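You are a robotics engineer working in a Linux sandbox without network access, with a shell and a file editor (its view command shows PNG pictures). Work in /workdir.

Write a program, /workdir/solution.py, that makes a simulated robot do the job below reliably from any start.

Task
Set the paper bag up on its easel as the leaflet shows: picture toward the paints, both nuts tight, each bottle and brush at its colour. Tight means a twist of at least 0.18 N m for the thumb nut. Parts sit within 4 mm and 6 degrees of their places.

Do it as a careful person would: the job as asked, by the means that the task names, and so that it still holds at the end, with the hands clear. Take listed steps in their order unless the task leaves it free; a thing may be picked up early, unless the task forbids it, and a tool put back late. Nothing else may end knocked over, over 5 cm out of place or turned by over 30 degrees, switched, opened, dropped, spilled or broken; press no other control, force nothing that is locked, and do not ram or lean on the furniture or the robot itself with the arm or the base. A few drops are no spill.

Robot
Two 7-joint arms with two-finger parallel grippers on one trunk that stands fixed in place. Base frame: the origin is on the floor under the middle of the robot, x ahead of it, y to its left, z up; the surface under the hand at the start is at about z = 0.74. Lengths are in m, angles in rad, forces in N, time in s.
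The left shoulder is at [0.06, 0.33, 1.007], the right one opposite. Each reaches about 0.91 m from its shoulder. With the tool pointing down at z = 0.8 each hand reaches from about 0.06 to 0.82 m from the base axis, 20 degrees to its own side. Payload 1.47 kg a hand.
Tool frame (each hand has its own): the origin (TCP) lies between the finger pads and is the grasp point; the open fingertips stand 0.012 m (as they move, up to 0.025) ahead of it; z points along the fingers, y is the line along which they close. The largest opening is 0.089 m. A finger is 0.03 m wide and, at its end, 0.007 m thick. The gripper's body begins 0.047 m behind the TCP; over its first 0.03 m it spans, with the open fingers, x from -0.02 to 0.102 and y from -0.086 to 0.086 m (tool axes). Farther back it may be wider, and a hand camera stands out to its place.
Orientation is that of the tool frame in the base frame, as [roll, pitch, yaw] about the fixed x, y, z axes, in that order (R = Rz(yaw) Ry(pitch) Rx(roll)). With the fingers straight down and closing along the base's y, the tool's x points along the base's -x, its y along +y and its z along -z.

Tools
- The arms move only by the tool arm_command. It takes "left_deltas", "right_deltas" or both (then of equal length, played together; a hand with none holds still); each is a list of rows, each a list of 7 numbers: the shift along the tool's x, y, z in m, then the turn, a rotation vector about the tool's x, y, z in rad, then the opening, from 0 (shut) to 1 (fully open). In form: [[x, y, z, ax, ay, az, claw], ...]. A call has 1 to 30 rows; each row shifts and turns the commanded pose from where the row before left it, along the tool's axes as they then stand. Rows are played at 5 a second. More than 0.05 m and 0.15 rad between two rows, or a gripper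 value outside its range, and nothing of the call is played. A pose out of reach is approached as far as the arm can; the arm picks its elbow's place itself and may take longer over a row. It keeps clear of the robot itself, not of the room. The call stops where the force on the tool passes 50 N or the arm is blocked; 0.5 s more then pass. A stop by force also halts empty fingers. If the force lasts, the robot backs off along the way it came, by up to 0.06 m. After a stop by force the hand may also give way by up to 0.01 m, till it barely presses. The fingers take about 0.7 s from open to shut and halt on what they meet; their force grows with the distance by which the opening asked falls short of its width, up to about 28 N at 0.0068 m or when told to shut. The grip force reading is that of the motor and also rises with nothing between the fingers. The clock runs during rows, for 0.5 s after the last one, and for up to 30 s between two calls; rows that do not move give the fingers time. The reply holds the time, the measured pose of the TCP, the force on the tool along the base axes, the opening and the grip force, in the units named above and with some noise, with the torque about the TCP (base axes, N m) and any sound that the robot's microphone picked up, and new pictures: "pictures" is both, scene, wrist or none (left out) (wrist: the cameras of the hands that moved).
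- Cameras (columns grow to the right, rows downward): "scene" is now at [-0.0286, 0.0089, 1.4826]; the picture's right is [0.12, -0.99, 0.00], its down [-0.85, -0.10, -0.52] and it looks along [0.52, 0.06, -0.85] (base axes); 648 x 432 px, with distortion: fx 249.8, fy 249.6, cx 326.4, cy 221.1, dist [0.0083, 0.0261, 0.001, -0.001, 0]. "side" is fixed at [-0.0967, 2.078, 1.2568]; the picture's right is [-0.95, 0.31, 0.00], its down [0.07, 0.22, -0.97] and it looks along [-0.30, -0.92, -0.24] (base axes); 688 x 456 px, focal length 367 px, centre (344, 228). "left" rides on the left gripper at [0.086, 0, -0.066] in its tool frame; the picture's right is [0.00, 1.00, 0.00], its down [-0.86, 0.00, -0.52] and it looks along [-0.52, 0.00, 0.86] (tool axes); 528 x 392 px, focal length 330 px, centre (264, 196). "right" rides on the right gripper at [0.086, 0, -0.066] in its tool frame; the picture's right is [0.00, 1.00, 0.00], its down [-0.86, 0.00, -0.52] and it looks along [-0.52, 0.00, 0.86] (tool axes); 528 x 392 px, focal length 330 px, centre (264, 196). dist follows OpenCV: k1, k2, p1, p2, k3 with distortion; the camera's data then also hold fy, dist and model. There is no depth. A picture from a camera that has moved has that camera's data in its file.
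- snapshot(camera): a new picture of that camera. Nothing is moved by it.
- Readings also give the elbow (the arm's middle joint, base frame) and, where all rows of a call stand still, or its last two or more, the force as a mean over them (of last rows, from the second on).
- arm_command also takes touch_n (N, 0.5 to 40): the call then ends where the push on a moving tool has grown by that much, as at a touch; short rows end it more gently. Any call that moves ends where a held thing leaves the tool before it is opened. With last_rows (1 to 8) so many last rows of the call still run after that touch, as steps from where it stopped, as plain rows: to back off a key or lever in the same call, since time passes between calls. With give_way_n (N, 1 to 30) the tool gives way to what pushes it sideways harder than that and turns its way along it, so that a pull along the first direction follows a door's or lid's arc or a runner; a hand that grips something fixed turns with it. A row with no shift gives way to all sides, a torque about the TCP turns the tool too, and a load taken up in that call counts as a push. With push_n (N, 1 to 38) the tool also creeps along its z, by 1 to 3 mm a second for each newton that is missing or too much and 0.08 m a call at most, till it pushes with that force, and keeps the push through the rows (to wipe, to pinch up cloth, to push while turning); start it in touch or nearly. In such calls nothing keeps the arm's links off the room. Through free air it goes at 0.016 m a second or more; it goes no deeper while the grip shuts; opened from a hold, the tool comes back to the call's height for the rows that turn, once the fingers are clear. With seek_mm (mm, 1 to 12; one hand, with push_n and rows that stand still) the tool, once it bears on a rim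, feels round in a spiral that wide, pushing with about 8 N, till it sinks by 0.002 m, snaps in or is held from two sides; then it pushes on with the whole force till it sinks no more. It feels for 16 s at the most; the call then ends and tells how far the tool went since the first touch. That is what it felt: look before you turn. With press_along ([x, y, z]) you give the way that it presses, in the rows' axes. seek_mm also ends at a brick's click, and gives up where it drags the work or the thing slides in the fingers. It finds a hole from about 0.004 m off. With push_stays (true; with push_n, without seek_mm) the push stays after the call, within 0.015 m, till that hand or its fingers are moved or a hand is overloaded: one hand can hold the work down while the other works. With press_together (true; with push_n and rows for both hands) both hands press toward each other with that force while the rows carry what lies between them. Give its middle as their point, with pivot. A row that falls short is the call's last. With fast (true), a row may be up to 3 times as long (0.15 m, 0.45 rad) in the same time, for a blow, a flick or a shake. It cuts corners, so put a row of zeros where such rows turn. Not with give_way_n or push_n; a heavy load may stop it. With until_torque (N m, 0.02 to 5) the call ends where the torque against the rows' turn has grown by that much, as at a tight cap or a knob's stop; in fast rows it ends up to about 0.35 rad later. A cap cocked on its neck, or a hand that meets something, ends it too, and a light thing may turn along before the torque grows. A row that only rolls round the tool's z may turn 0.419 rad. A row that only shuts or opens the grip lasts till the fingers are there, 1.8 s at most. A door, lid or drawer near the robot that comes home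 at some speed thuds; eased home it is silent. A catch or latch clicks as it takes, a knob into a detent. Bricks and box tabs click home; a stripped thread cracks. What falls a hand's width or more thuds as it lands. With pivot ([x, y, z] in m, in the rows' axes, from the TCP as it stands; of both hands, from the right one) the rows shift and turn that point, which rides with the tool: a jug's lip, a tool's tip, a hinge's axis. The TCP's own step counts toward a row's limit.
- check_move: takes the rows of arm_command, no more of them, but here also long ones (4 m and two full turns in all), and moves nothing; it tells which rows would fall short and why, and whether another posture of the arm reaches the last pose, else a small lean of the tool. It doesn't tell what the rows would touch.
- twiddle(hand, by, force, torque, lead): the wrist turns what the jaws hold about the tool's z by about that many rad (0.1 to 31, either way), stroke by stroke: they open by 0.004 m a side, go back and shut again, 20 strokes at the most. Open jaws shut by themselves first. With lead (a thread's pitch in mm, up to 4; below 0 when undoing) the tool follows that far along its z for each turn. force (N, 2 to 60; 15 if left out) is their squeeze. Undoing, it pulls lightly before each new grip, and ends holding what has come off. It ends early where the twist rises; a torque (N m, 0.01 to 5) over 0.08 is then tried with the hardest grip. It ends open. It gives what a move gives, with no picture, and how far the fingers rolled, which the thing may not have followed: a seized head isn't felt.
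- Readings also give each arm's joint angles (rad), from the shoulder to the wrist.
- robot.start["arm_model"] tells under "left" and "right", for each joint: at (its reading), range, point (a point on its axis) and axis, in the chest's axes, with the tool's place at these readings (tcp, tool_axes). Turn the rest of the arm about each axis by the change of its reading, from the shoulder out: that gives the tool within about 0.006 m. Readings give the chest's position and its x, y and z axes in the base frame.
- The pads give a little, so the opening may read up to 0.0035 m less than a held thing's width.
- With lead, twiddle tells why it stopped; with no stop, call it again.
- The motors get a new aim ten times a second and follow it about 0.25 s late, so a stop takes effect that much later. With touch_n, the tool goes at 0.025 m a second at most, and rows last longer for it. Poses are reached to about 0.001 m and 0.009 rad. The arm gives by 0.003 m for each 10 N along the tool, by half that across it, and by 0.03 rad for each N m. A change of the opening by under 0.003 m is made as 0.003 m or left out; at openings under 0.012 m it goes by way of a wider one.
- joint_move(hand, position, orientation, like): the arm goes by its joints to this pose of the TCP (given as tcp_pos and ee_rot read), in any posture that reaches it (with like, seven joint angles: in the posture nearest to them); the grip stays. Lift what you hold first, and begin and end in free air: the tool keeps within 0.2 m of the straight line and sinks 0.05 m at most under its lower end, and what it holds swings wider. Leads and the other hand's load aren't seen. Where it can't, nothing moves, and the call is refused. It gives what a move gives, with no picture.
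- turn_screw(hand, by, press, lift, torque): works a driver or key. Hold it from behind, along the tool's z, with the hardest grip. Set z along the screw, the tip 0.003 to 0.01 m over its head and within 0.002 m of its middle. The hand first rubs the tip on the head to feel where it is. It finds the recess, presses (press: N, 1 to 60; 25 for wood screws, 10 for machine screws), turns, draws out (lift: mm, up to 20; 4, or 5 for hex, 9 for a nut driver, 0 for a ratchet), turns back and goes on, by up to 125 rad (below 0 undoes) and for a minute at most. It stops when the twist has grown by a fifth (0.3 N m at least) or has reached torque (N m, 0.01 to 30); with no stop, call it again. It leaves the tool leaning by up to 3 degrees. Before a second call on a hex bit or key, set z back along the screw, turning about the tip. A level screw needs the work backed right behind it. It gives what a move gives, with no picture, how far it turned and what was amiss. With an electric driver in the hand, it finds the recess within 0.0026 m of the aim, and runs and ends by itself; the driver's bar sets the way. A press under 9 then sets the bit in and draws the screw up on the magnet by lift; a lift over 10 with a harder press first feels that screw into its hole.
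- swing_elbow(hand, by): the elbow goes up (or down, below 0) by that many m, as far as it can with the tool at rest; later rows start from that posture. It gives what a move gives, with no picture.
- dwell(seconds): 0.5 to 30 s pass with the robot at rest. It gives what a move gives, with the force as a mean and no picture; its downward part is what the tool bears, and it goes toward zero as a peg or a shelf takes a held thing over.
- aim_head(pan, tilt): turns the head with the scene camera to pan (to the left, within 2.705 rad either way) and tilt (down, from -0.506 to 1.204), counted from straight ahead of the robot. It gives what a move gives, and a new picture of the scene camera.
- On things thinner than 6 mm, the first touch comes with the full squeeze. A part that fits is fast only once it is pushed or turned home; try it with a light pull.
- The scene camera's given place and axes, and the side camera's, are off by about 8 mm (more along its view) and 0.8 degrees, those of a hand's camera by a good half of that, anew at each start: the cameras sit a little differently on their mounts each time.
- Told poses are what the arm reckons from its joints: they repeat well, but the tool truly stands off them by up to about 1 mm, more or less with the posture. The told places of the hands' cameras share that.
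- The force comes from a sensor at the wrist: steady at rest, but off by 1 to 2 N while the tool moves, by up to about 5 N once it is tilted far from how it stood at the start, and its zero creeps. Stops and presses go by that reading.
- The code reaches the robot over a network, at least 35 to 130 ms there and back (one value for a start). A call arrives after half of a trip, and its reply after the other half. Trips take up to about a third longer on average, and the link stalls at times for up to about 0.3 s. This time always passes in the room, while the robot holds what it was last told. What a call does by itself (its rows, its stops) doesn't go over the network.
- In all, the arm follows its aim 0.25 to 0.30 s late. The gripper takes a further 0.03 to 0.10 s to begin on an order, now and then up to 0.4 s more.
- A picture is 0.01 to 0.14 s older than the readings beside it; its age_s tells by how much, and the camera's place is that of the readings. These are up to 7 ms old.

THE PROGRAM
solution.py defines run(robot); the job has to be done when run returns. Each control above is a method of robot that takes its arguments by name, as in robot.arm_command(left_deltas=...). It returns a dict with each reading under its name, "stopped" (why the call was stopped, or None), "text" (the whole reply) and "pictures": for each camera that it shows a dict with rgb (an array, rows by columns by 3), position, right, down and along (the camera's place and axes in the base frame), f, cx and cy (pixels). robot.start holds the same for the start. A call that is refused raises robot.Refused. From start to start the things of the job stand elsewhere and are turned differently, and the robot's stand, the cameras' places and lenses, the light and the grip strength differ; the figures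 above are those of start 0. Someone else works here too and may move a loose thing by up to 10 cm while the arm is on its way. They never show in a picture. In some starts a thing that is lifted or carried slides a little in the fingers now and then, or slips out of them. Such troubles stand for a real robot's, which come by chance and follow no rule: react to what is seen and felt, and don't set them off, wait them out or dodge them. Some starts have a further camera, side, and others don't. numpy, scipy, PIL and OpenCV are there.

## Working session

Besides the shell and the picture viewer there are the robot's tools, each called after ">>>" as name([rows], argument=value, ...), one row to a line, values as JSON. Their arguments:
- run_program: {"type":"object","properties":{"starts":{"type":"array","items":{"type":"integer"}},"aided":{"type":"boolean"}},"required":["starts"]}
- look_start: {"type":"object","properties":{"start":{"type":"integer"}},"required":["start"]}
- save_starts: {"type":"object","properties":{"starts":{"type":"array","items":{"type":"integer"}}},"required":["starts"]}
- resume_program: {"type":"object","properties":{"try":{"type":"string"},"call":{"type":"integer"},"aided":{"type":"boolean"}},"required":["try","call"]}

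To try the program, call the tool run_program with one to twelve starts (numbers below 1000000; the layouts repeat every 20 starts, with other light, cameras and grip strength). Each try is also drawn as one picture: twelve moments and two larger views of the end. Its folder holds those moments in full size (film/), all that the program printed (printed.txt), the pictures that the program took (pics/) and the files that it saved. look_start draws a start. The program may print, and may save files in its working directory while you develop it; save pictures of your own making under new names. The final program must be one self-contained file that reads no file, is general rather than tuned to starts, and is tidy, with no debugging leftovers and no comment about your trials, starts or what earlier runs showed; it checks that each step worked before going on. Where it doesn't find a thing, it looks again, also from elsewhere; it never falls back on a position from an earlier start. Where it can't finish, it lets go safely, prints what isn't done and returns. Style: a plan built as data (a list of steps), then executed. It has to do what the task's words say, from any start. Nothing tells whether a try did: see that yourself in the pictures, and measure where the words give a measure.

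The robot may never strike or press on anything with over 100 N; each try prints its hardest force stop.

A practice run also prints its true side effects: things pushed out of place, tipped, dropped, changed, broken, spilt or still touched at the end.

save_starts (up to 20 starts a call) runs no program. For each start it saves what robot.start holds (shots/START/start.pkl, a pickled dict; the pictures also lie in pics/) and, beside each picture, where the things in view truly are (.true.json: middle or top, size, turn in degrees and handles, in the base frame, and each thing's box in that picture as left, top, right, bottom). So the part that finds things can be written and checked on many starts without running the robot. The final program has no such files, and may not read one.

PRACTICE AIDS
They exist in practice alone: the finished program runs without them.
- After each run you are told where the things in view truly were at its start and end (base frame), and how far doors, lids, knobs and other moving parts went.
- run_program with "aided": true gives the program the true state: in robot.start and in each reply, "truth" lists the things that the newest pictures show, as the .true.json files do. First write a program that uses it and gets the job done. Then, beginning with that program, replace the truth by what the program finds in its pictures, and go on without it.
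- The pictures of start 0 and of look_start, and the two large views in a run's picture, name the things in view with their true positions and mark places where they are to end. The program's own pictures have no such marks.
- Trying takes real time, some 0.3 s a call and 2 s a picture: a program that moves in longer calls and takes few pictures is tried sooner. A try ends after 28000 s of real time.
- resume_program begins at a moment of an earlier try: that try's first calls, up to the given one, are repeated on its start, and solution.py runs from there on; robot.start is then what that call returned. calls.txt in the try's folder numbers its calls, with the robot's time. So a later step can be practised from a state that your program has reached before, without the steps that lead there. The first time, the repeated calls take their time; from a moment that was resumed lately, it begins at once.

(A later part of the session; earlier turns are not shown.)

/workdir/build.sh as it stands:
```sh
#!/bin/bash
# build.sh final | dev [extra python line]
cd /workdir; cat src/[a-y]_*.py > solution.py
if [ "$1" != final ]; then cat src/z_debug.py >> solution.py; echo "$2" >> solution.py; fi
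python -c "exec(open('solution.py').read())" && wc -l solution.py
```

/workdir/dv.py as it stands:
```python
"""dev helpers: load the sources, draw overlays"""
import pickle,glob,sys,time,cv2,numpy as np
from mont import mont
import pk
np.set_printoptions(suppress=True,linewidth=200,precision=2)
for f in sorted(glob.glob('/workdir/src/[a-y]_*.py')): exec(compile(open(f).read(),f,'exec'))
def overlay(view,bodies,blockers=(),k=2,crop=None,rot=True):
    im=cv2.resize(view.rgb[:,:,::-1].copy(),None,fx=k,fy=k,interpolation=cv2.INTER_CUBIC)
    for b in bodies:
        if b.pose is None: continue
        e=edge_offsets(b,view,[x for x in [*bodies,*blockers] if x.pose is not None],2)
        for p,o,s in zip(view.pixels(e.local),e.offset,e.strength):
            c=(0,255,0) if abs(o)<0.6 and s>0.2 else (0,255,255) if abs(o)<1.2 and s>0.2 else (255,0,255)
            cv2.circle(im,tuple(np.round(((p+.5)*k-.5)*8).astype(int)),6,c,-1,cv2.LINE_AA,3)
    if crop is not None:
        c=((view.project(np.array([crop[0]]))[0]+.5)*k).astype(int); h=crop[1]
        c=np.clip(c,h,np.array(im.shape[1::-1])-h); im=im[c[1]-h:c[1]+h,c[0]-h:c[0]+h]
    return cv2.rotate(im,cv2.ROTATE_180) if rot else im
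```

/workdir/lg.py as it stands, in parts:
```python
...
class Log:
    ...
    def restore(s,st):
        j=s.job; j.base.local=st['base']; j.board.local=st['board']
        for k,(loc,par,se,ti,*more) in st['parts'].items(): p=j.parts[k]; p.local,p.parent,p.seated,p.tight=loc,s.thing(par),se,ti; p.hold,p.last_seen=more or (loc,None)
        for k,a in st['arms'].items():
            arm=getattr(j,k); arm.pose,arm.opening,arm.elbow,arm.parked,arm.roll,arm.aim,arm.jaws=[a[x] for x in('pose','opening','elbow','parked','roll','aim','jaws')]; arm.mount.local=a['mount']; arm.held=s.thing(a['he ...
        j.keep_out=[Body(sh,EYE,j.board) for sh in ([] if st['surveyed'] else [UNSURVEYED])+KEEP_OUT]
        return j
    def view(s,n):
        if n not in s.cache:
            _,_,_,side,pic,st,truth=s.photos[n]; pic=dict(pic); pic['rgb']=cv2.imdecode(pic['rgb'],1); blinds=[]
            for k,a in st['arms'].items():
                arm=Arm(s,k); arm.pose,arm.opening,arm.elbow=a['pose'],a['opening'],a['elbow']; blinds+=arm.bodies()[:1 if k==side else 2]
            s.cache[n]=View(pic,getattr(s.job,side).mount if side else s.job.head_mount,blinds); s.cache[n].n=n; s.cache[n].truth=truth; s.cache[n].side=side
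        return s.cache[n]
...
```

```bash
cd /workdir && for n in 51 46 58; do echo == $n; grep -E 'shove|ROLLED|DROP|search ->|stop:' runs/022_start$n/dbg.txt | awk -F'[][ ]+' '$2>80' | grep -v 'not found' | cut -c1-175 | head -24; done
```

```text
== 51
[ 115.7 #65]   DROP red bottle 6 [ -13.76 -327.83   85.7    -0.01    0.09    8.18]
[ 125.8 #73]   search -> red bottle [17, 18] [ -19.9 -362.2    0.     0.     0.    -0.1] err [-0.7 -0.2 -0.1] true tilt 0 yaw -158.0 cpu 2.1
[ 198.3 #121]   DROP green bottle 9 [ -34.64 -150.89   96.14   -0.14   -0.04   16.  ]
[ 208.5 #129]   search -> green bottle [28, 29] [-150.6 -259.3   16.2 -100.6   42.9   99.6] err [-0.4 -0.4 -0.2] true tilt 90 yaw 43.0 cpu 4.7
[ 208.5 #129]  shove [-150.6 -259.3   16.2 -100.6   42.9   99.6] err [-0.4 -0.4 -0.2] true tilt 90 yaw 43.0
[ 208.5 #129]   shove option left tilt 0 cam [ 0. -1.  0.] slack 136 roll -18 bend 46 [ 48. -14.]
[ 236.9 #141]  shove ->  cpu 0.8
[ 254.7 #151]   search -> green bottle [30, 31] [-135.2 -293.1   15.8  -88.8   53.1   90. ] err [-0.  -0.3  0.5] true tilt 90 yaw 28.0 cpu 3.2
[ 254.7 #151]  ROLLED
[ 333.8 #200]   DROP black brush 5 [   2.73 -251.91   92.85   -0.02   -0.03    5.22]
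[ 351.0 #212]   search -> black brush [41, 42] [-235.5 -319.8   -4.7  -71.2   70.6   68.6] err [-162.7  426.9   -4.5] true tilt 90 yaw -99.0 cpu 5.2
[ 374.0 #230]   search -> black brush [41, 42, 43, 44] [-237.5 -278.1  -10.3  -68.9   69.2   69.2] err [-163.8  468.6   -6.9] true tilt 90 yaw -99.0 cpu 9.2
[ 374.0 #230]  shove [-237.5 -278.1  -10.3  -68.9   69.2   69.2] err [-163.8  468.6   -6.9] true tilt 90 yaw -99.0
[ 374.0 #230]   shove option right tilt 18 cam [-0.5  0.9  0. ] slack 466 roll -97 bend 41 [ 0. 50.]
[ 394.7 #235]  shove ->  cpu 0.5
== 46
[ 116.4 #64]   DROP red bottle 12 [ -32.51 -131.88   89.24   -0.03   -0.07   14.18]
[ 126.7 #72]   search -> red bottle [17, 18] [ -50.8 -150.8   15.7  122.6    9.5 -122.7] err [ 0.2 -0.2 -0.2] true tilt 90 yaw -81.0 cpu 4.6
[ 126.7 #72]  shove [ -50.8 -150.8   15.7  122.6    9.5 -122.7] err [ 0.2 -0.2 -0.2] true tilt 90 yaw -81.0
[ 126.7 #72]  shove ->  cpu 0.2
[ 137.6 #78]   search -> red bottle [19, 20] [ -50.9 -150.2   16.5  122.9    9.7 -122.2] err [0.2 0.2 0.3] true tilt 90 yaw -81.0 cpu 4.5
[ 137.6 #78]  ROLLED
[ 208.0 #122]   DROP green bottle 7 [-62.49 -94.8   88.8   -0.13   0.21  -0.29]
[ 219.3 #130]   search -> green bottle [30, 31] [ -92.4 -117.9   16.2  127.4    0.7 -126.5] err [-0.8  0.  -0.1] true tilt 90 yaw -89.0 cpu 4.5
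[ 219.3 #130]  shove [ -92.4 -117.9   16.2  127.4    0.7 -126.5] err [-0.8  0.  -0.1] true tilt 90 yaw -89.0
[ 219.3 #130]   shove option left tilt 0 cam [-1.  0.  0.] slack 149 roll -133 bend 44 [  1. -50.]
[ 242.9 #138]  shove ->  cpu 0.6
[ 262.5 #149]   search -> green bottle [32, 33] [ -92.5 -128.4   15.9 -126.9    1.1  126.7] err [ 0.2 -0.1 -0.2] true tilt 90 yaw -91.0 cpu 4.3
[ 262.5 #149]  ROLLED
[ 325.8 #189]   DROP black brush 9 [ -32.61 -215.85   79.72    0.07    0.32   11.46]
[ 336.3 #197]   search -> black brush [43, 44] [ -30.  -244.     5.5  -58.2   57.8   76.2] err [-0.7 -0.1  0.2] true tilt 75 yaw -32.0 cpu 4.8
[ 347.0 #203]   search -> black brush [43, 44, 45, 46] [ -30.1 -243.4    5.5  -58.3   57.8   76.2] err [-0.7  0.6  0.1] true tilt 75 yaw -32.0 cpu 9.2
[ 347.0 #203]  shove [ -30.1 -243.4    5.5  -58.3   57.8   76.2] err [-0.7  0.6  0.1] true tilt 75 yaw -32.0
[ 347.0 #203]   shove option left tilt 18 cam [-1.   0.  -0.3] slack 71 roll -120 bend 43 [-25. -44.]
[ 374.7 #211]  shove ->  cpu 0.4
[ 394.5 #225]   search -> black brush [47, 48] [ -45.1 -247.5    3.5  -66.5   52.5   86.6] err [ 0.1  0.5 -1.1] true tilt 76 yaw -177.0 cpu 4.9
[ 407.5 #231]   search -> black brush [47, 48, 49, 50] [ -45.5 -247.4    5.5  -66.9   52.9   86.2] err [-0.2  0.8  0.2] true tilt 76 yaw -177.0 cpu 9.4
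== 58
[ 117.3 #59]  shove ->  cpu 0.4
[ 128.9 #67]   search -> red bottle [16, 17] [  24.8 -476.9    6.8   69.    68.5  -70. ] err [-0.3 -0.6  0.4] true tilt 90 yaw 0.0 cpu 4.3
[ 128.9 #67]  ROLLED
[ 149.7 #77]   DROP red bottle 1 [ -16.42 -460.82   90.3    69.07   68.51  -69.88]
[ 157.6 #85]   search -> red bottle [19, 20] [   5.6 -466.9    6.8   67.4   70.1  -67.8] err [-0.2  0.5  0.1] true tilt 90 yaw 2.0 cpu 4.3
[ 157.6 #85]  ROLLED
[ 248.8 #139]   DROP green bottle 13 [-39.11   1.35  88.79  -0.3   -0.12  25.74]
[ 256.0 #147]   search -> green bottle [30, 31] [-43.6 -27.7  30.    0.    0.   -0.2] err [ 1.2  0.4 -0.1] true tilt 0 yaw 50.0 cpu 3.5
[ 319.9 #189]   DROP black brush 4 [  69.64 -315.32   47.47    0.03    0.02    0.14]
[ 329.1 #197]   search -> black brush [41, 42] [  70.  -314.7    3.9    0.2   -0.1    1. ] err [ 0.4  0.5 -0. ] true tilt 0 yaw -83.0 cpu 0.5
```

View /workdir/runs/022_start51/film.png

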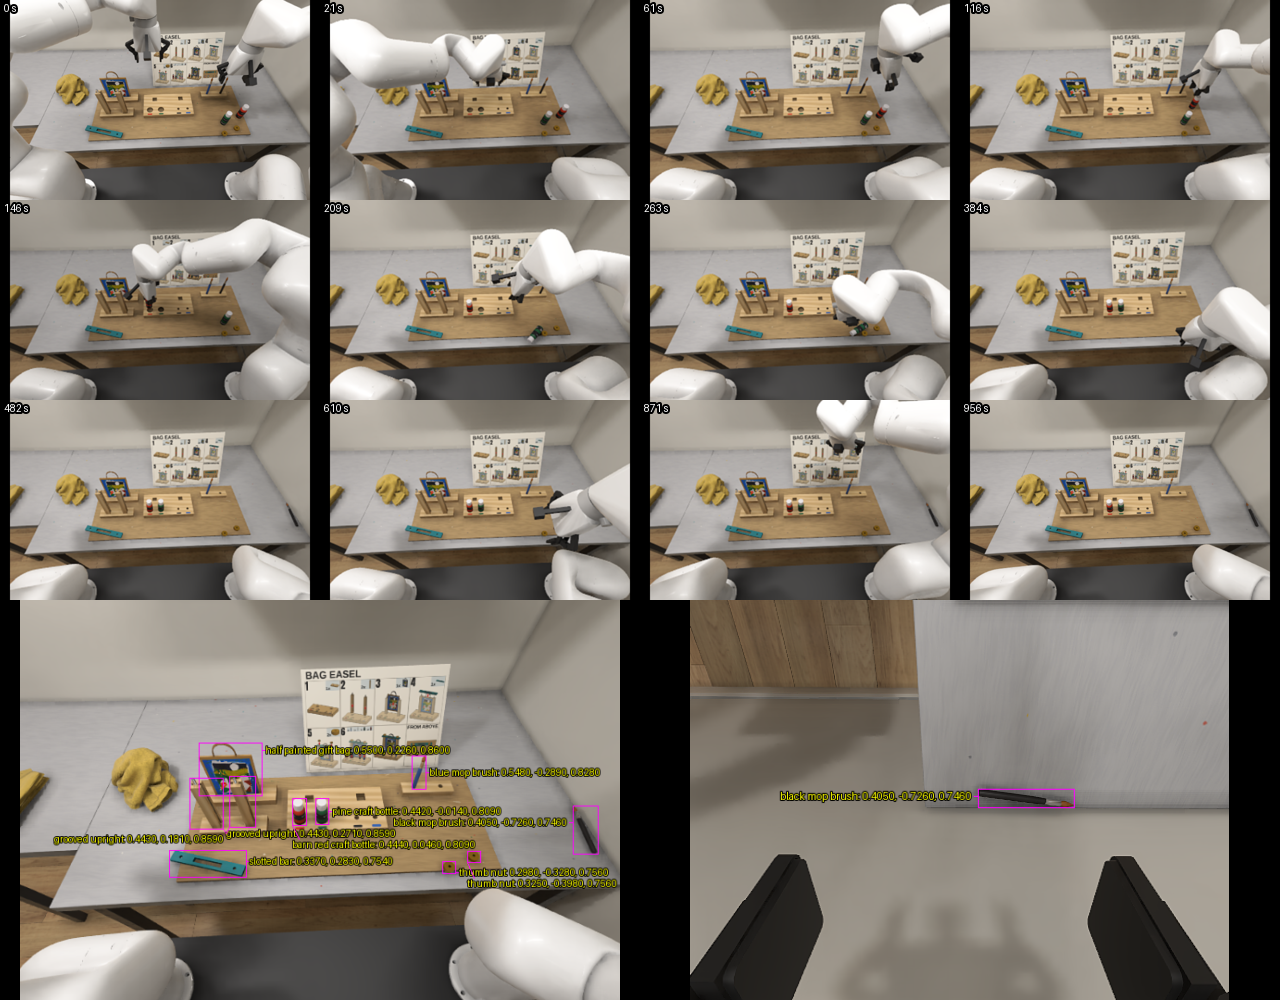

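```bash
cd /workdir && cat t51.py; ls runs/022_start51 | head; grep -n 'search ->' runs/022_start51/dbg.txt | sed -n '15,30p' | cut -c1-100; python -W ignore -c "
from lg import *
L=Log('022_start51')
for n in range(45,64):
    v=L.view(n); j=L.restore(L.photos[n][5]); c=inv(j.board.pose)@v.camera; d=c[:3,2]; print(n,v.side,c[:3,3].round(),(c[:3,3]-d*c[2,3]/d[2]).round())
"
```

```text
"""a hand picture of each lying bag"""
from lg import *
ims=[]
for a in sys.argv[1:]:
    run,n=a.split(':'); L=Log(run)
    if n=='L': n=[e for e in L.vis if e[2]=='search'][-1][3][1][1][-2][1]
    ims.append(L.view(int(n)).rgb[:,:,::-1].copy()); cv2.putText(ims[-1],f'{run[-3:]}:{n}',(5,20),0,0.7,(0,0,255),2); del L
while len(ims)%3: ims.append(0*ims[0])
cv2.imwrite('v/a.png',np.vstack([np.hstack(ims[i:i+3]) for i in range(0,len(ims),3)]))
calls.txt
dbg.txt
film
film.png
log00.pkl
log01.pkl
pics
printed.txt
solution.py
94:[ 374.0 #230]   search -> black brush [41, 42, 43, 44] [-237.5 -278.1  -10.3  -68.9   69.2   69.2
101:[ 430.4 #259]   search -> black brush [45, 46] not found cpu 5.5
102:[ 445.4 #265]   search -> black brush [45, 46, 47, 48] not found cpu 10.5
103:[ 463.8 #275]   search -> black brush  not found cpu 12.9
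104:[ 487.0 #282]   search -> black brush  not found cpu 10.1
105:[ 502.6 #288]   search -> black brush  not found cpu 9.8
106:[ 518.7 #294]   search -> black brush  not found cpu 9.7
107:[ 537.7 #300]   search -> black brush  not found cpu 10.9
108:[ 561.0 #309]   search -> black brush  not found cpu 11.3
109:[ 580.3 #316]   search -> black brush  not found cpu 10.6
115:[ 604.0 #327]   search -> black brush [63, 64] not found cpu 5.7
116:[ 615.6 #333]   search -> black brush [63, 64, 65, 66] not found cpu 12.0
117:[ 633.2 #339]   search -> black brush  not found cpu 14.9
118:[ 658.4 #345]   search -> black brush  not found cpu 15.4
119:[ 680.2 #351]   search -> black brush  not found cpu 12.0
120:[ 698.1 #357]   search -> black brush  not found cpu 11.9
45 right [-334. -371.  349.] [-227. -186.    0.]
46 right [-245.  -36.  362.] [-239. -220.    0.]
47 right [-110. -448.  363.] [-104. -268.    0.]
48 right [-192. -140.  363.] [ -93. -294.    0.]
49 right [-196.  -57.  385.] [-90.  -2.   0.]
50 right [-100.  113.  384.] [-96. -11.   0.]
51 right [-158. -598.  385.] [-104. -494.    0.]
52 right [-109. -333.  363.] [-102. -516.    0.]
53 right [ -31. -357.  370.] [ 101. -280.    0.]
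54 right [ 100. -198.  393.] [ 101. -290.    0.]
55 right [155. -99. 384.] [93. -0.  0.]
56 right [-49.  76. 363.] [112. -10.   0.]
57 right [  42. -598.  386.] [  98. -493.    0.]
58 right [  10. -359.  364.] [ 108. -515.    0.]
59 left [-98. 169. 382.] [-102.  286.    0.]
60 left [-198.  450.  345.] [-94. 269.   0.]
61 left [-28. 206. 371.] [107. 282.   0.]
62 left [104. 395. 382.] [ 98. 275.   0.]
63 right [-223. -340.  377.] [-301. -296.    0.]
```

```bash
cd /workdir && cat src/c_vision.py; ./build.sh final; awk '{ if (length($0)>120) c++; if (length($0)>130) d++; if (length($0)>m) m=length($0)} END {print c,d,m}' solution.py; python -m pyflakes solution.py; which black yapf autopep8 ruff
```

```text
# -------------------------------------------------------------------- vision

PLAIN, COLOUR_WEIGHT, FINE = (0.2, 0.3), 0.04, 8000


def ramp(values, low, high):
    return np.clip((values - low) / (high - low), 0, 1)


class View:
    """One picture, with where it was taken from and what of the robot stood in it."""

    def __init__(self, picture, mount, blinds=()):
        self.rgb, self.focal = picture['rgb'], picture['f']
        self.centre = np.array([picture['cx'], picture['cy']]) - 0.5
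        if 'dist' in picture:
            def lens(fy):
                return np.array([[self.focal, 0, self.centre[0]], [0, fy, self.centre[1]], [0, 0, 1]])
            self.rgb = cv2.undistort(self.rgb, lens(picture.get('fy', self.focal)), np.array(picture['dist']),
                                     None, lens(self.focal))
        axes = np.column_stack([picture['right'], picture['down'], picture['along']])
        self.told = twist([*np.multiply(picture['position'], 1000), *Rotation.from_matrix(axes).as_rotvec(True)])
        self.mount, self.local, self.blinds = mount, EYE, list(blinds)
        self.size, self.explained = np.array(self.rgb.shape[1::-1]), np.zeros(self.rgb.shape[:2], bool)

    @property
    def camera(self):
        return self.told @ self.mount.local @ self.local

    def pixels(self, local):
        return self.centre + self.focal * local[..., :2] / np.maximum(local[..., 2:], 1)

    def project(self, points):
        return self.pixels(carry(inv(self.camera), points))

    def inside(self, pixels, border=3):
        return ((pixels > border) & (pixels < self.size - 1 - border)).all(-1)

    def index(self, pixels):
        cells = np.clip(pixels + 0.5, 0, self.size - 1).astype(int)
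        return cells[..., 1], cells[..., 0]

    def depth(self, bodies):
        """Picture of the depth at which the given bodies or the robot block the sight."""
        size = self.size // 4
        grid = np.mgrid[:size[1], :size[0]][::-1].reshape(2, -1).T * 4 + 1.5
        eye = self.camera[:3, 3]
        depth = entry(planes_of(self.blinds + list(bodies)), eye, eye + self.rays(grid))
        return cv2.resize(np.minimum(depth, 9999).reshape(size[::-1]).astype(np.int16), tuple(self.size),
                          interpolation=cv2.INTER_NEAREST)

    def without(self, bodies):
        """A copy in which the edges and the wood of the given bodies count for nothing."""
        rest, known = copy(self), np.zeros(self.size[::-1], np.uint8)
        for body in bodies:
            known[self.index(self.pixels(edge_offsets(body, self, bodies, 1).local))] = 1
        rest.explained = cv2.dilate(known, np.ones((5, 5))) > 0
        rest.ridges = self.ridges
        wood = self.depth(body for body in bodies if body.shape is not BOARD) < 9999
        rest.colours = {**self.colours, 'pine': np.where(wood, np.minimum(self.colours['pine'], 0), self.colours['pine'])}
        return rest

    def rays(self, pixels):
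        return rotate(self.camera, np.concatenate([(pixels - self.centre) / self.focal, np.ones_like(pixels[..., :1])], -1))

    def segments(self):
        """The ends of the straight edges in the picture that are not explained."""
        detector = cv2.createLineSegmentDetector(quant=1.2)
        found = [detector.detect(np.ascontiguousarray(self.rgb[..., channel]))[0] for channel in (0, 2)]
        ends = np.vstack([np.zeros((0, 1, 4))] + [each for each in found if each is not None]).reshape(-1, 2, 2)
        along = self.index(np.linspace(ends[:, 0], ends[:, 1], 9))
        fresh = (~self.explained & (self.depth([]) == 9999))[along].mean(0) * norm(ends[:, 0] - ends[:, 1], axis=1)
        return ends[np.argsort(-fresh)[:min(90, (fresh > 22).sum())]]

    @cached_property
    def slopes(self):
        """Colour gradients along the columns and the rows, in FINE parts of the brightness there."""
        smooth = cv2.GaussianBlur(self.rgb.astype(np.float32), (0, 0), 0.7)
        level = cv2.GaussianBlur(smooth.mean(2), (0, 0), 2.5)[..., None] + 35
        return [np.int16(FINE * cv2.Sobel(smooth, -1, *order) / 8 / level) for order in ((1, 0), (0, 1))]

    @cached_property
    def ridges(self):
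        """For sharp and for rough matching: how well each pixel lies on an edge of each of 8 directions, up to 255."""
        sharp = []
        for angle in np.arange(8) * np.pi / 8:
            cos, sin = np.float32(np.cos(angle)), np.float32(np.sin(angle))
            across = norm(self.slopes[1] * cos - self.slopes[0] * sin, axis=2)
            along = norm(self.slopes[0] * cos + self.slopes[1] * sin, axis=2)
            strength = np.maximum(across - along, 0)
            sharp.append(np.uint8(255 * strength / (strength + 0.06 * FINE) + 0.5))
        rough = [cv2.GaussianBlur(cv2.dilate(layer, np.ones((3, 3))), (0, 0), 2) for layer in sharp]
        return np.array(sharp), np.array(rough)

    def edginess(self, cells, steps, rough):
        """How much better than plain ground these cells lie on unexplained edges along these steps."""
        bearings = np.round(np.arctan2(steps[..., 1], steps[..., 0]) * 8 / np.pi).astype(int) % 8
        return np.minimum(self.ridges[rough][(bearings, *cells)] / 255 - PLAIN[rough], ~self.explained[cells])

    @cached_property
    def colours(self):
        """For each colour of the kit: a picture that is 100 where it shows and -100 where it does not."""
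        hue, sat, value = cv2.split(cv2.cvtColor(cv2.blur(self.rgb, (2, 2), anchor=(0, 0)).astype(np.float32),
                                                 cv2.COLOR_RGB2HSV))
        light = value / np.percentile(value, 80)

        def tint(middle, width, least):
            off = np.abs((hue - middle + 180) % 360 - 180)
            return ramp(off, width + 4, width - 4) * ramp(sat, least - 0.06, least + 0.06) * ramp(light, 0.08, 0.16)

        dark, woody = ramp(light, 0.42, 0.3) * ramp(sat, 0.75, 0.6), tint(35, 10, 0.25)
        shown = {'teal': tint(183, 22, 0.35), 'ochre': tint(39, 9, 0.72), 'blue': tint(222, 20, 0.33),
                 'red': tint(2, 14, 0.55), 'rust': tint(23, 8, 0.68), 'green': tint(125, 42, 0.28),
                 'black': dark, 'white': ramp(sat, 0.28, 0.2) * ramp(light, 0.4, 0.7),
                 'kraft': 0.5 * woody, 'pine': woody * (0.5 + 0.25 * ramp(light, 0.9, 1.1))}
        return {name: np.int8(200 * share - 100) for name, share in shown.items()}


def drawn_edges(edges, to_camera, view):
    """Points in the camera's frame, pixels, steps in the picture, and which samples face the camera."""
    local = carry(to_camera, edges[:, :3])
    eye = inv(to_camera)[..., None, :3, 3] - edges[:, :3]
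    grazing = 0.2 * norm(eye, axis=-1) * (edges[:, 6:9] == edges[:, 9:12]).all(1)
    one, other = dot(eye, edges[:, 6:9]) > grazing, dot(eye, edges[:, 9:12]) > grazing
    pixels = view.pixels(local)
    steps = view.pixels(local + rotate(to_camera, edges[:, 3:6])) - pixels
    shown = np.where(edges[:, 12] > 0, one != other, one | other) & (local[..., 2] > 20) & view.inside(pixels)
    return local, pixels, steps, shown


def painted(shape, poses, sights):
    """For each pose: by how many pixels the shape's colours outweigh others where they should show, and out of how many."""
    balance, total = np.zeros((2, len(poses)))
    for (view, depth), (colour, skin) in product(sights, shape.skins):
        to_camera = inv(view.camera) @ poses
        local = carry(to_camera, skin[:, :3])
        pixels, ahead = view.pixels(local), np.maximum(local[..., 2], 40)
        cells = view.index(pixels)
        area = np.maximum(-dot(rotate(to_camera, skin[:, 3:6]), local), 0) * skin[:, 6] * view.focal ** 2 / ahead ** 3
        area *= view.inside(pixels) & (ahead < depth[cells] + 4)
        balance += dot(area, view.colours[colour][cells] / 100)
        total += area.sum(-1)
    return balance, total


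def match(shape, poses, sights, rough):
    """How well the shape at each pose explains the edges and colours in the (view, depth) pairs."""
    score = COLOUR_WEIGHT * painted(shape, poses, sights)[0]
    thin = max(1, len(shape.edges) // (250 if rough else 600)) | 1
    for view, depth in sights:
        local, pixels, steps, shown = drawn_edges(shape.edges[::thin], inv(view.camera) @ poses, view)
        cells = view.index(pixels)
        fit = view.edginess(cells, steps, rough)
        score += thin * dot(fit * (shown & (local[..., 2] < depth[cells] + 4)), np.minimum(norm(steps, axis=-1), 9))
    return score


def lines_in_space(sights):
    """The ends of the straight edges that two pictures may have in common, and how well all pictures show them."""
    ends = [np.zeros((0, 2, 3))]
    for (one, ours), (other, theirs) in combinations([(view, view.segments()) for view, _ in sights], 2):
        eye, rays = one.camera[:3, 3], one.rays(ours)
        normals = unit(np.cross(*np.swapaxes(other.rays(theirs), 0, 1)))
        with np.errstate(all='ignore'):
            depths = (normals @ (other.camera[:3, 3] - eye))[:, None, None] / np.einsum('mi,nki->mnk', normals, rays)
        points = eye + np.nan_to_num(depths).clip(0, 9999)[..., None] * rays
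        middles = other.project(points.mean(2))
        shared = dot(middles - theirs[:, None, 0], middles - theirs[:, None, 1]) < 0
        ends.append(points[shared & ((depths > 100) & (depths < 800)).all(-1)])
    ends = np.concatenate(ends)
    support = np.zeros(len(ends))
    for view, depth in sights:
        local = carry(inv(view.camera), np.linspace(ends[:, 0], ends[:, 1], 12))
        pixels = view.pixels(local)
        cells, steps = view.index(pixels), pixels[-1] - pixels[0]
        shown = view.inside(pixels) & (local[..., 2] < depth[cells] + 4)
        support += (view.edginess(cells, steps, rough=True) * shown).mean(0) * norm(steps, axis=1).clip(0, 90)
    return ends, support


def climb(shape, pose, frame, spread, sights, rounds=8):
    """The best matching pose near the given one; spread tells how far it may be off along frame's axes."""
    spread = np.asarray(spread, float)
    mean, scatter = np.zeros(6), np.eye(6)
    for k in range(rounds):
        trials = np.vstack([np.zeros(6), mean, RANDOM.multivariate_normal(mean, scatter, 240 if k else 480)])
        poses = frame @ twist(trials * spread) @ inv(frame) @ pose
        scores = match(shape, poses, sights, rough=k < rounds / 2)
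        order = np.argsort(-scores + 0.004 * abs(scores.max()) * dot(trials, trials))
        elite = trials[order[:16]]
        mean, scatter = elite[:8].mean(0), 0.8 * np.cov(elite.T) + 0.2 * scatter
    return poses[order[0]], scores[order[0]]


def edge_offsets(body, view, blockers, reach):
    """Visible edge samples of a body, with how far off and how strong the picture's nearest edge is."""
    local, pixels, steps, shown = drawn_edges(body.shape.edges, inv(view.camera) @ body.pose, view)
    eye = view.camera[:3, 3]
    points = carry(body.pose, body.shape.edges[shown, :3])
    solids = np.concatenate([planes_of(blockers) + [0, 0, 0, 0.8], planes_of(view.blinds) - [0, 0, 0, 1]])
    free = entry(solids, eye, points) > 1 - 1.5 / norm(points - eye, axis=1)
    local, pixels, steps = local[shown][free], pixels[shown][free], steps[shown][free]
    if not len(local):
        return SimpleNamespace(local=local, normal=pixels, **dict.fromkeys(('offset', 'length', 'strength'), np.zeros(0)))
    along = unit(steps)
    normal = along[:, ::-1] * [1, -1]
    offsets = np.arange(-reach - 0.5, reach + 0.6, 0.5)
    slope = 0
    for side in (-1, 0, 1):
        spots = (pixels + side * along)[:, None] + offsets[:, None] * normal[:, None]
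        parts = [cv2.remap(layer, spots.astype(np.float32), None, cv2.INTER_CUBIC) for layer in view.slopes]
        slope = slope + (parts[0] * normal[:, :1, None] + parts[1] * normal[:, 1:, None]) / 3
    profile = norm(slope, axis=2) / FINE
    left, middle, right = profile[:, :-2], profile[:, 1:-1], profile[:, 2:]
    worth = ((middle >= left) & (middle > right)) * middle / (middle + 0.05) * np.exp(-(offsets[1:-1] / reach) ** 2)
    best = np.arange(len(local)), worth.argmax(1)
    fine = (left[best] - right[best]) / np.minimum(left[best] - 2 * middle[best] + right[best], -1e-9) / 4
    return SimpleNamespace(local=local, normal=normal, offset=offsets[1:-1][best[1]] + np.clip(fine, -0.3, 0.3),
                           length=np.minimum(norm(steps, axis=1), 6),
                           strength=(worth[best] > 0) * ramp(middle[best], 0.012, 0.06))


def agreement(body, views, bodies, rival=None):
    """The share of the body's visible edges that the pictures show, and their length in pixels.

    With a rival pose, only those edges count that tell the two poses apart.
    """
    shown, length = 0, 0
    for view in views:
        edges = edge_offsets(body, view, bodies, 2)
        edges.length = edges.length * ~view.explained[view.index(view.pixels(edges.local))]
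        if rival is not None:
            moved = view.pixels(carry(inv(view.camera) @ rival @ inv(body.pose) @ view.camera, edges.local))
            edges.length = edges.length * ramp(abs(dot(moved - view.pixels(edges.local), edges.normal)), 1, 2.5)
        shown += edges.length @ (np.minimum(3 * edges.strength, 1) * np.exp(-(edges.offset / 1.1) ** 2))
        length += edges.length.sum()
    return shown / max(length, 1), length


def adjust(views, bodies, free, blockers=(), loose=(), reaches=(3, 3, 2, 2, 1.5, 1.5)):
    """Least squares fit of the bodies' edges to the pictures.

    free maps the bodies that may move to a frame and to how far they may be off along its axes;
    loose maps views and camera mounts to how far they may be off.  Returns each one's covariance.
    """
    loose = dict(loose)
    slots = {thing: slice(6 * k, 6 * k + 6) for k, thing in enumerate([*free, *loose])}
    starts = {body: (body.local, inv(body.pose) @ frame) for body, (frame, _) in free.items()}
    prior = np.concatenate([spread for _, spread in free.values()] + list(loose.values())).astype(float) ** -2
    state = np.concatenate([np.zeros(6 * len(free))] + [untwist(thing.local) for thing in loose])
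    solids = list(dict.fromkeys([*bodies, *blockers]))
    for reach in reaches:
        slopes, offsets, weights = [], [], []
        for view, body in product(views, bodies):
            edges = edge_offsets(body, view, solids, reach)
            depth = edges.local[:, 2:]
            pull = np.c_[edges.normal, -dot(edges.normal, edges.local[:, :2] / depth)] * view.focal / depth
            slope = np.zeros((len(pull), len(state)))
            for thing in (body, body.parent, view, view.mount):
                if thing in slots:
                    to_frame = inv(thing.pose @ starts[thing][1]) @ view.camera if thing in free else EYE
                    lever, way = carry(to_frame, edges.local), rotate(to_frame, pull if thing in free else -pull)
                    slope[:, slots[thing]] = np.c_[way, np.radians(np.cross(lever, way))]
            slopes.append(slope)
            offsets.append(edges.offset)
            weights.append(edges.strength * edges.length / 4)
        slope, offset, weight = np.vstack(slopes), np.concatenate(offsets), np.concatenate(weights)
        step = np.zeros(len(state))
        for scale in (reach, reach / 2, reach / 3):
            trusted = slope.T * weight / (1 + ((offset - slope @ step) / scale) ** 2) ** 2
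            covariance = inv(trusted @ slope + np.diag(prior))
            step = covariance @ (trusted @ offset - prior * state)
        state += step
        for thing, slot in slots.items():
            local, frame = starts.get(thing, (EYE, EYE))
            thing.local = local @ frame @ twist(state[slot]) @ inv(frame)
    return {thing: covariance[slot, slot] for thing, slot in slots.items()}


def spot_base(view):
    """Where the base's pattern of holes and marks best fits the picture, and how well."""
    scale, size = 3, 380
    pattern = np.full((56, 100, 3), (150, 115, 75), np.float32)
    for outline, colour in [(BASE_OUTLINE, (225, 190, 135)), *BASE_HOLES, *BASE_MARKS]:
        corners = (outline[:, ::-1] / scale + (49.5, 27.5)) * 16
        cv2.fillConvexPoly(pattern, corners.round().astype(np.int32), colour, shift=4)
    pattern = cv2.GaussianBlur(pattern, (0, 0), 0.8)
    grid = (np.mgrid[:size, :size].reshape(2, -1).T - size / 2) * scale
    best = -1, None
    for yaw in range(-88, 90, 4):
        plan = shift(550, 0, TABLE_HEIGHT + BOARD_THICKNESS) @ turn(Z, yaw)
        pixels = view.project(carry(plan, np.c_[grid, np.full(len(grid), BASE_TOP)])).astype(np.float32)
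        above = cv2.remap(view.rgb, pixels.reshape(size, size, 2), None, cv2.INTER_LINEAR).astype(np.float32)
        fits = cv2.matchTemplate(above, pattern, cv2.TM_CCOEFF_NORMED)
        cell = np.unravel_index(np.nan_to_num(fits).argmax(), fits.shape)
        if fits[cell] > best[0]:
            best = fits[cell], plan @ shift(*(np.add(cell, (27.5, 49.5)) - size / 2) * scale)
    return best


2033 solution.py
48 9 135
python3.13: No module named pyflakes
which: no black in (/usr/local/sbin:/usr/local/bin:/usr/sbin:/usr/bin:/sbin:/bin)
which: no yapf in (/usr/local/sbin:/usr/local/bin:/usr/sbin:/usr/bin:/sbin:/bin)
which: no autopep8 in (/usr/local/sbin:/usr/local/bin:/usr/sbin:/usr/bin:/sbin:/bin)
which: no ruff in (/usr/local/sbin:/usr/local/bin:/usr/sbin:/usr/bin:/sbin:/bin)
```

```bash
cd /workdir && rm -rf dev/src_022; cp -r src dev/src_022; ./build.sh dev "TIME_CAP=2500"
```

```text
2183 solution.py
```

>>> run_program(starts=[208,209,210,211,212,213,214,215,216,217])

```text
start 208: the program ran to its end; ended at 1006 s after 566 calls; force stops 0; side effects: none; picture: runs/023_start208/film.png
truly, at the start (base frame, m): grooved upright middle [0.593, 0.271, 0.859], turned -90.0 degrees; grooved upright middle [0.593, 0.181, 0.859], turned -90.0 degrees; half painted gift bag middle [0.7, 0.226, 0.86], turned -90.0 degrees; slotted bar middle [0.478, 0.03, 0.754], turned -88.0 degrees; barn red craft bottle middle [0.531, -0.375, 0.799], turned -116.0 degrees; pine craft bottle middle [0.6, -0.248, 0.799], turned 108.0 degrees; black mop brush middle [0.698, -0.369, 0.828], turned -90.0 degrees; blue mop brush middle [0.698, -0.289, 0.828], turned -90.0 degrees; thumb nut middle [0.436, -0.288, 0.752], turned 86.0 degrees; thumb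 nut middle [0.472, -0.441, 0.756], turned 141.0 degrees; easel work board middle [0.608, -0.054, 0.755], turned -90.0 degrees; easel base middle [0.628, -0.054, 0.764], turned -90.0 degrees
truly, at the end (base frame, m): grooved upright middle [0.663, 0.019, 0.865], turned -92.0 degrees; grooved upright middle [0.663, -0.127, 0.865], turned 88.0 degrees; half painted gift bag middle [0.663, -0.054, 0.886], turned -89.0 degrees; slotted bar middle [0.664, -0.054, 0.955], turned -90.0 degrees; barn red craft bottle middle [0.592, 0.046, 0.809], turned -142.0 degrees; pine craft bottle middle [0.594, -0.014, 0.809], turned 107.0 degrees; black mop brush middle [0.592, -0.109, 0.834], turned -63.0 degrees; blue mop brush middle [0.593, -0.159, 0.834], turned -59.0 degrees; thumb nut middle [0.663, -0.127, 0.967], turned -94.0 degrees; thumb nut middle [0.663, 0.019, 0.967], turned 134.0 degrees
Trying to slide the bag in: the bag has shifted
The easel is set up.

start 209: the program ran to its end; ended at 991 s after 540 calls; force stops 0; side effects: none; picture: runs/023_start209/film.png
truly, at the start (base frame, m): grooved upright middle [0.443, 0.221, 0.859], turned -90.0 degrees; grooved upright middle [0.443, 0.131, 0.859], turned -90.0 degrees; half painted gift bag middle [0.55, 0.176, 0.86], turned -90.0 degrees; slotted bar middle [0.361, -0.035, 0.754], turned 94.0 degrees; barn red craft bottle middle [0.428, -0.42, 0.799], turned -112.0 degrees; pine craft bottle middle [0.473, -0.354, 0.799], turned 100.0 degrees; black mop brush middle [0.548, -0.419, 0.828], turned -90.0 degrees; blue mop brush middle [0.548, -0.339, 0.828], turned -90.0 degrees; thumb nut middle [0.321, -0.316, 0.756], turned 111.0 degrees; thumb nut middle [0.328,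 -0.421, 0.756], turned -38.0 degrees; easel base middle [0.478, -0.104, 0.764], turned -90.0 degrees; easel work board middle [0.458, -0.104, 0.755], turned -90.0 degrees
truly, at the end (base frame, m): grooved upright middle [0.513, -0.031, 0.865], turned -91.0 degrees; grooved upright middle [0.513, -0.177, 0.865], turned -92.0 degrees; half painted gift bag middle [0.513, -0.104, 0.886], turned -90.0 degrees; slotted bar middle [0.513, -0.104, 0.955], turned 91.0 degrees; barn red craft bottle middle [0.444, -0.004, 0.809], turned -51.0 degrees; pine craft bottle middle [0.443, -0.065, 0.809], turned 162.0 degrees; black mop brush middle [0.443, -0.159, 0.834], turned -61.0 degrees; blue mop brush middle [0.443, -0.209, 0.834], turned -58.0 degrees; thumb nut middle [0.513, -0.031, 0.967], turned 150.0 degrees; thumb nut middle [0.513, -0.177, 0.967], turned -12.0 degrees
Trying to screw on the left nut: the left nut slipped out of the fingers
The easel is set up.

start 210: the program ran to its end; ended at 971 s after 540 calls; force stops 0; side effects: none; picture: runs/023_start210/film.png
truly, at the start (base frame, m): grooved upright middle [0.493, 0.371, 0.859], turned -90.0 degrees; grooved upright middle [0.493, 0.281, 0.859], turned -90.0 degrees; half painted gift bag middle [0.6, 0.326, 0.86], turned -90.0 degrees; slotted bar middle [0.391, 0.299, 0.754], turned -115.0 degrees; barn red craft bottle middle [0.428, -0.318, 0.799], turned 40.0 degrees; pine craft bottle middle [0.489, -0.155, 0.799], turned -170.0 degrees; black mop brush middle [0.598, -0.269, 0.828], turned -90.0 degrees; blue mop brush middle [0.598, -0.189, 0.828], turned -90.0 degrees; thumb nut middle [0.334, -0.274, 0.753], turned -65.0 degrees; thumb nut middle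 [0.351, -0.329, 0.756], turned -16.0 degrees; easel work board middle [0.508, 0.046, 0.755], turned -90.0 degrees; easel base middle [0.528, 0.046, 0.764], turned -90.0 degrees
truly, at the end (base frame, m): grooved upright middle [0.563, 0.119, 0.865], turned -92.0 degrees; grooved upright middle [0.563, -0.028, 0.865], turned -92.0 degrees; half painted gift bag middle [0.563, 0.046, 0.886], turned -89.0 degrees; slotted bar middle [0.564, 0.047, 0.955], turned -90.0 degrees; barn red craft bottle middle [0.493, 0.146, 0.809], turned 129.0 degrees; pine craft bottle middle [0.494, 0.086, 0.809], turned -137.0 degrees; black mop brush middle [0.493, -0.009, 0.834], turned -59.0 degrees; blue mop brush middle [0.493, -0.059, 0.834], turned -59.0 degrees; thumb nut middle [0.563, -0.028, 0.967], turned 16.0 degrees; thumb nut middle [0.563, 0.119, 0.967], turned 47.0 degrees
Trying to screw on the right nut: the right nut is not where it was
The easel is set up.

start 211: the program ran to its end; ended at 948 s after 536 calls; force stops 0; side effects: none; picture: runs/023_start211/film.png
truly, at the start (base frame, m): grooved upright middle [0.443, 0.271, 0.859], turned -90.0 degrees; grooved upright middle [0.443, 0.181, 0.859], turned -90.0 degrees; half painted gift bag middle [0.55, 0.226, 0.86], turned -90.0 degrees; slotted bar middle [0.337, 0.283, 0.754], turned 75.0 degrees; barn red craft bottle middle [0.399, -0.436, 0.799], turned -160.0 degrees; pine craft bottle middle [0.363, -0.342, 0.799], turned 161.0 degrees; black mop brush middle [0.548, -0.369, 0.828], turned -90.0 degrees; blue mop brush middle [0.548, -0.289, 0.828], turned -90.0 degrees; thumb nut middle [0.298, -0.328, 0.756], turned -157.0 degrees; thumb nut middle [0.325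, -0.398, 0.756], turned 90.0 degrees; easel base middle [0.478, -0.054, 0.764], turned -90.0 degrees; easel work board middle [0.458, -0.054, 0.755], turned -90.0 degrees; bag easel leaflet middle [0.741, -0.181, 0.873], turned -89.0 degrees
truly, at the end (base frame, m): grooved upright middle [0.513, 0.019, 0.865], turned -91.0 degrees; grooved upright middle [0.513, -0.127, 0.865], turned -91.0 degrees; half painted gift bag middle [0.513, -0.054, 0.886], turned -89.0 degrees; slotted bar middle [0.513, -0.054, 0.955], turned 91.0 degrees; barn red craft bottle middle [0.443, 0.047, 0.809], turned -101.0 degrees; pine craft bottle middle [0.444, -0.014, 0.809], turned -137.0 degrees; black mop brush middle [0.443, -0.109, 0.834], turned -61.0 degrees; blue mop brush middle [0.443, -0.159, 0.834], turned -59.0 degrees; thumb nut middle [0.513, 0.019, 0.967], turned 167.0 degrees; thumb nut middle [0.513, -0.127, 0.967], turned 126.0 degrees
The easel is set up.

start 212: the program ran to its end; ended at 928 s after 505 calls; force stops 0; side effects: none; picture: runs/023_start212/film.png
truly, at the start (base frame, m): grooved upright middle [0.443, 0.371, 0.859], turned -90.0 degrees; grooved upright middle [0.443, 0.281, 0.859], turned -90.0 degrees; half painted gift bag middle [0.55, 0.326, 0.86], turned -90.0 degrees; slotted bar middle [0.353, 0.326, 0.754], turned -90.0 degrees; barn red craft bottle middle [0.404, -0.254, 0.799], turned -122.0 degrees; pine craft bottle middle [0.407, -0.14, 0.799], turned 61.0 degrees; black mop brush middle [0.548, -0.269, 0.828], turned -90.0 degrees; blue mop brush middle [0.548, -0.189, 0.828], turned -90.0 degrees; thumb nut middle [0.298, -0.117, 0.756], turned 68.0 degrees; thumb nut middle [0.3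, -0.305, 0.756], turned 106.0 degrees; easel base middle [0.478, 0.046, 0.764], turned -90.0 degrees; easel work board middle [0.458, 0.046, 0.755], turned -90.0 degrees
truly, at the end (base frame, m): grooved upright middle [0.513, 0.119, 0.865], turned -91.0 degrees; grooved upright middle [0.513, -0.027, 0.865], turned -92.0 degrees; half painted gift bag middle [0.513, 0.047, 0.886], turned -89.0 degrees; slotted bar middle [0.513, 0.047, 0.955], turned -89.0 degrees; barn red craft bottle middle [0.443, 0.146, 0.809], turned -93.0 degrees; pine craft bottle middle [0.444, 0.086, 0.809], turned 90.0 degrees; black mop brush middle [0.443, -0.009, 0.834], turned -59.0 degrees; blue mop brush middle [0.443, -0.059, 0.834], turned -59.0 degrees; thumb nut middle [0.513, 0.119, 0.967], turned 90.0 degrees; thumb nut middle [0.513, -0.027, 0.967], turned 103.0 degrees
The easel is set up.

start 213: the program ran to its end; ended at 916 s after 506 calls; force stops 0; side effects: none; picture: runs/023_start213/film.png
truly, at the start (base frame, m): grooved upright middle [0.593, 0.321, 0.859], turned -90.0 degrees; grooved upright middle [0.593, 0.231, 0.859], turned -90.0 degrees; half painted gift bag middle [0.7, 0.276, 0.86], turned -90.0 degrees; slotted bar middle [0.503, 0.276, 0.754], turned -90.0 degrees; barn red craft bottle middle [0.609, -0.28, 0.799], turned 17.0 degrees; pine craft bottle middle [0.568, -0.185, 0.799], turned 12.0 degrees; black mop brush middle [0.698, -0.319, 0.828], turned -90.0 degrees; blue mop brush middle [0.698, -0.239, 0.828], turned -90.0 degrees; thumb nut middle [0.452, -0.184, 0.756], turned 147.0 degrees; thumb nut middle [0.494, -0.353, 0.756], turned 98.0 degrees; easel base middle [0.628, -0.004, 0.764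], turned -90.0 degrees; painted t-shirt middle [0.777, 0.573, 0.772], its own corners (two of the hem, then the upper outer ends) [[0.773, 0.652, 0.741], [0.781, 0.58, 0.741], [0.679, 0.524, 0.741], [0.854, 0.628, 0.741]], the middle of its top edge [0.755, 0.49, 0.745], 20% lying open; easel work board middle [0.608, -0.004, 0.755], turned -90.0 degrees
truly, at the end (base frame, m): grooved upright middle [0.663, 0.069, 0.865], turned -91.0 degrees; grooved upright middle [0.663, -0.077, 0.865], turned -92.0 degrees; half painted gift bag middle [0.662, -0.004, 0.886], turned -90.0 degrees; slotted bar middle [0.664, -0.003, 0.955], turned -90.0 degrees; barn red craft bottle middle [0.593, 0.096, 0.809], turned 47.0 degrees; pine craft bottle middle [0.593, 0.036, 0.809], turned 43.0 degrees; black mop brush middle [0.593, -0.059, 0.834], turned -61.0 degrees; blue mop brush middle [0.593, -0.108, 0.834], turned -59.0 degrees; thumb nut middle [0.663, 0.069, 0.967], turned 170.0 degrees; thumb nut middle [0.663, -0.077, 0.967], turned 167.0 degrees
The easel is set up.

start 214: the program ran to its end; ended at 954 s after 529 calls; force stops 0; side effects: none; picture: runs/023_start214/film.png
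truly, at the start (base frame, m): grooved upright middle [0.443, 0.321, 0.859], turned -90.0 degrees; grooved upright middle [0.443, 0.231, 0.859], turned -90.0 degrees; half painted gift bag middle [0.55, 0.276, 0.86], turned -90.0 degrees; slotted bar middle [0.354, 0.154, 0.754], turned -98.0 degrees; barn red craft bottle middle [0.422, -0.357, 0.799], turned 19.0 degrees; pine craft bottle middle [0.367, -0.17, 0.799], turned -53.0 degrees; black mop brush middle [0.548, -0.319, 0.828], turned -90.0 degrees; blue mop brush middle [0.548, -0.239, 0.828], turned -90.0 degrees; thumb nut middle [0.348, -0.224, 0.756], turned -90.0 degrees; thumb nut middle [0.333, -0.362, 0.756], turned -175.0 degrees; easel base middle [0.478, -0.004, 0.764], turned -90.0 degrees; easel work board middle [0.458, -0.004, 0.755], turned -90.0 degrees
truly, at the end (base frame, m): grooved upright middle [0.513, 0.069, 0.865], turned -91.0 degrees; grooved upright middle [0.513, -0.077, 0.865], turned -91.0 degrees; half painted gift bag middle [0.513, -0.003, 0.886], turned -89.0 degrees; slotted bar middle [0.514, -0.004, 0.955], turned -90.0 degrees; barn red craft bottle middle [0.443, 0.096, 0.809], turned 108.0 degrees; pine craft bottle middle [0.443, 0.036, 0.809], turned -22.0 degrees; black mop brush middle [0.443, -0.059, 0.834], turned -31.0 degrees; blue mop brush middle [0.443, -0.109, 0.834], turned -69.0 degrees; thumb nut middle [0.513, 0.069, 0.967], turned -68.0 degrees; thumb nut middle [0.513, -0.076, 0.967], turned -138.0 degrees
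The easel is set up.

start 215: the program ran to its end; ended at 1187 s after 662 calls; force stops 0; side effects: none; picture: runs/023_start215/film.png
truly, at the start (base frame, m): grooved upright middle [0.593, 0.221, 0.859], turned -90.0 degrees; grooved upright middle [0.593, 0.131, 0.859], turned -90.0 degrees; half painted gift bag middle [0.7, 0.176, 0.86], turned -90.0 degrees; slotted bar middle [0.486, 0.135, 0.754], turned 94.0 degrees; barn red craft bottle middle [0.647, -0.391, 0.799], turned 142.0 degrees; pine craft bottle middle [0.558, -0.309, 0.799], turned 51.0 degrees; black mop brush middle [0.698, -0.419, 0.828], turned -90.0 degrees; blue mop brush middle [0.698, -0.339, 0.828], turned -90.0 degrees; thumb nut middle [0.463, -0.308, 0.756], turned 15.0 degrees; thumb nut middle [0.499, -0.356, 0.756], turned 113.0 degrees; easel work board middle [0.608, -0.104, 0.755], turned -90.0 degrees; easel base middle [0.628, -0.104, 0.764], turned -90.0 degrees
truly, at the end (base frame, m): grooved upright middle [0.663, -0.031, 0.865], turned -91.0 degrees; grooved upright middle [0.663, -0.178, 0.865], turned -92.0 degrees; half painted gift bag middle [0.663, -0.104, 0.886], turned -89.0 degrees; slotted bar middle [0.663, -0.104, 0.955], turned 91.0 degrees; barn red craft bottle middle [0.593, -0.004, 0.809], turned 170.0 degrees; pine craft bottle middle [0.594, -0.064, 0.809], turned 79.0 degrees; black mop brush middle [0.593, -0.159, 0.834], turned -62.0 degrees; blue mop brush middle [0.593, -0.209, 0.834], turned -59.0 degrees; thumb nut middle [0.663, -0.178, 0.967], turned 10.0 degrees; thumb nut middle [0.663, -0.031, 0.967], turned -16.0 degrees
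Trying to slide the bag in: the bag slipped out of the fingers
Trying to slide the bag in: the bag slipped out of the fingers
Trying to screw on the left nut: the left nut slipped out of the fingers
Trying to screw on the left nut: the left nut slipped out of the fingers
The easel is set up.

start 216: the program ran to its end; ended at 993 s after 549 calls; force stops 0; side effects: none; picture: runs/023_start216/film.png
truly, at the start (base frame, m): grooved upright middle [0.493, 0.321, 0.859], turned -90.0 degrees; grooved upright middle [0.493, 0.231, 0.859], turned -90.0 degrees; half painted gift bag middle [0.6, 0.276, 0.86], turned -90.0 degrees; slotted bar middle [0.403, 0.276, 0.754], turned -90.0 degrees; barn red craft bottle middle [0.484, -0.267, 0.799], turned 159.0 degrees; pine craft bottle middle [0.475, -0.197, 0.799], turned 61.0 degrees; black mop brush middle [0.598, -0.319, 0.828], turned -90.0 degrees; blue mop brush middle [0.598, -0.239, 0.828], turned -90.0 degrees; thumb nut middle [0.421, -0.203, 0.756], turned -143.0 degrees; thumb nut middle [0.336, -0.361, 0.752], turned -105.0 degrees; easel base middle [0.528, -0.004, 0.764], turned -90.0 degrees; easel work board middle [0.508, -0.004, 0.755], turned -90.0 degrees
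truly, at the end (base frame, m): grooved upright middle [0.563, 0.069, 0.865], turned -92.0 degrees; grooved upright middle [0.563, -0.077, 0.865], turned -92.0 degrees; half painted gift bag middle [0.563, -0.003, 0.886], turned -90.0 degrees; slotted bar middle [0.564, -0.003, 0.955], turned -89.0 degrees; barn red craft bottle middle [0.493, 0.097, 0.809], turned -143.0 degrees; pine craft bottle middle [0.493, 0.037, 0.809], turned 96.0 degrees; black mop brush middle [0.493, -0.059, 0.834], turned -61.0 degrees; blue mop brush middle [0.493, -0.109, 0.834], turned -58.0 degrees; thumb nut middle [0.563, 0.069, 0.967], turned -119.0 degrees; thumb nut middle [0.563, -0.077, 0.967], turned 26.0 degrees
The easel is set up.

start 217: the program ran to its end; ended at 928 s after 507 calls; force stops 0; side effects: none; picture: runs/023_start217/film.png
truly, at the start (base frame, m): grooved upright middle [0.443, 0.371, 0.859], turned -90.0 degrees; grooved upright middle [0.443, 0.281, 0.859], turned -90.0 degrees; half painted gift bag middle [0.55, 0.326, 0.86], turned -90.0 degrees; slotted bar middle [0.341, 0.312, 0.754], turned -48.0 degrees; barn red craft bottle middle [0.397, -0.284, 0.799], turned 116.0 degrees; pine craft bottle middle [0.428, -0.196, 0.799], turned -22.0 degrees; black mop brush middle [0.548, -0.269, 0.828], turned -90.0 degrees; blue mop brush middle [0.548, -0.189, 0.828], turned -90.0 degrees; thumb nut middle [0.298, -0.095, 0.756], turned 13.0 degrees; thumb nut middle [0.282, -0.232, 0.753], turned 91.0 degrees; easel base middle [0.478, 0.046, 0.764], turned -90.0 degrees; easel work board middle [0.458, 0.046, 0.755], turned -90.0 degrees
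truly, at the end (base frame, m): grooved upright middle [0.513, 0.12, 0.865], turned -91.0 degrees; grooved upright middle [0.513, -0.027, 0.865], turned -92.0 degrees; half painted gift bag middle [0.513, 0.047, 0.886], turned -90.0 degrees; slotted bar middle [0.513, 0.047, 0.955], turned -89.0 degrees; barn red craft bottle middle [0.443, 0.146, 0.809], turned 146.0 degrees; pine craft bottle middle [0.443, 0.086, 0.809], turned 9.0 degrees; black mop brush middle [0.443, -0.008, 0.834], turned -59.0 degrees; blue mop brush middle [0.443, -0.059, 0.834], turned -58.0 degrees; thumb nut middle [0.513, 0.12, 0.967], turned 36.0 degrees; thumb nut middle [0.513, -0.027, 0.967], turned -135.0 degrees
The easel is set up.
```

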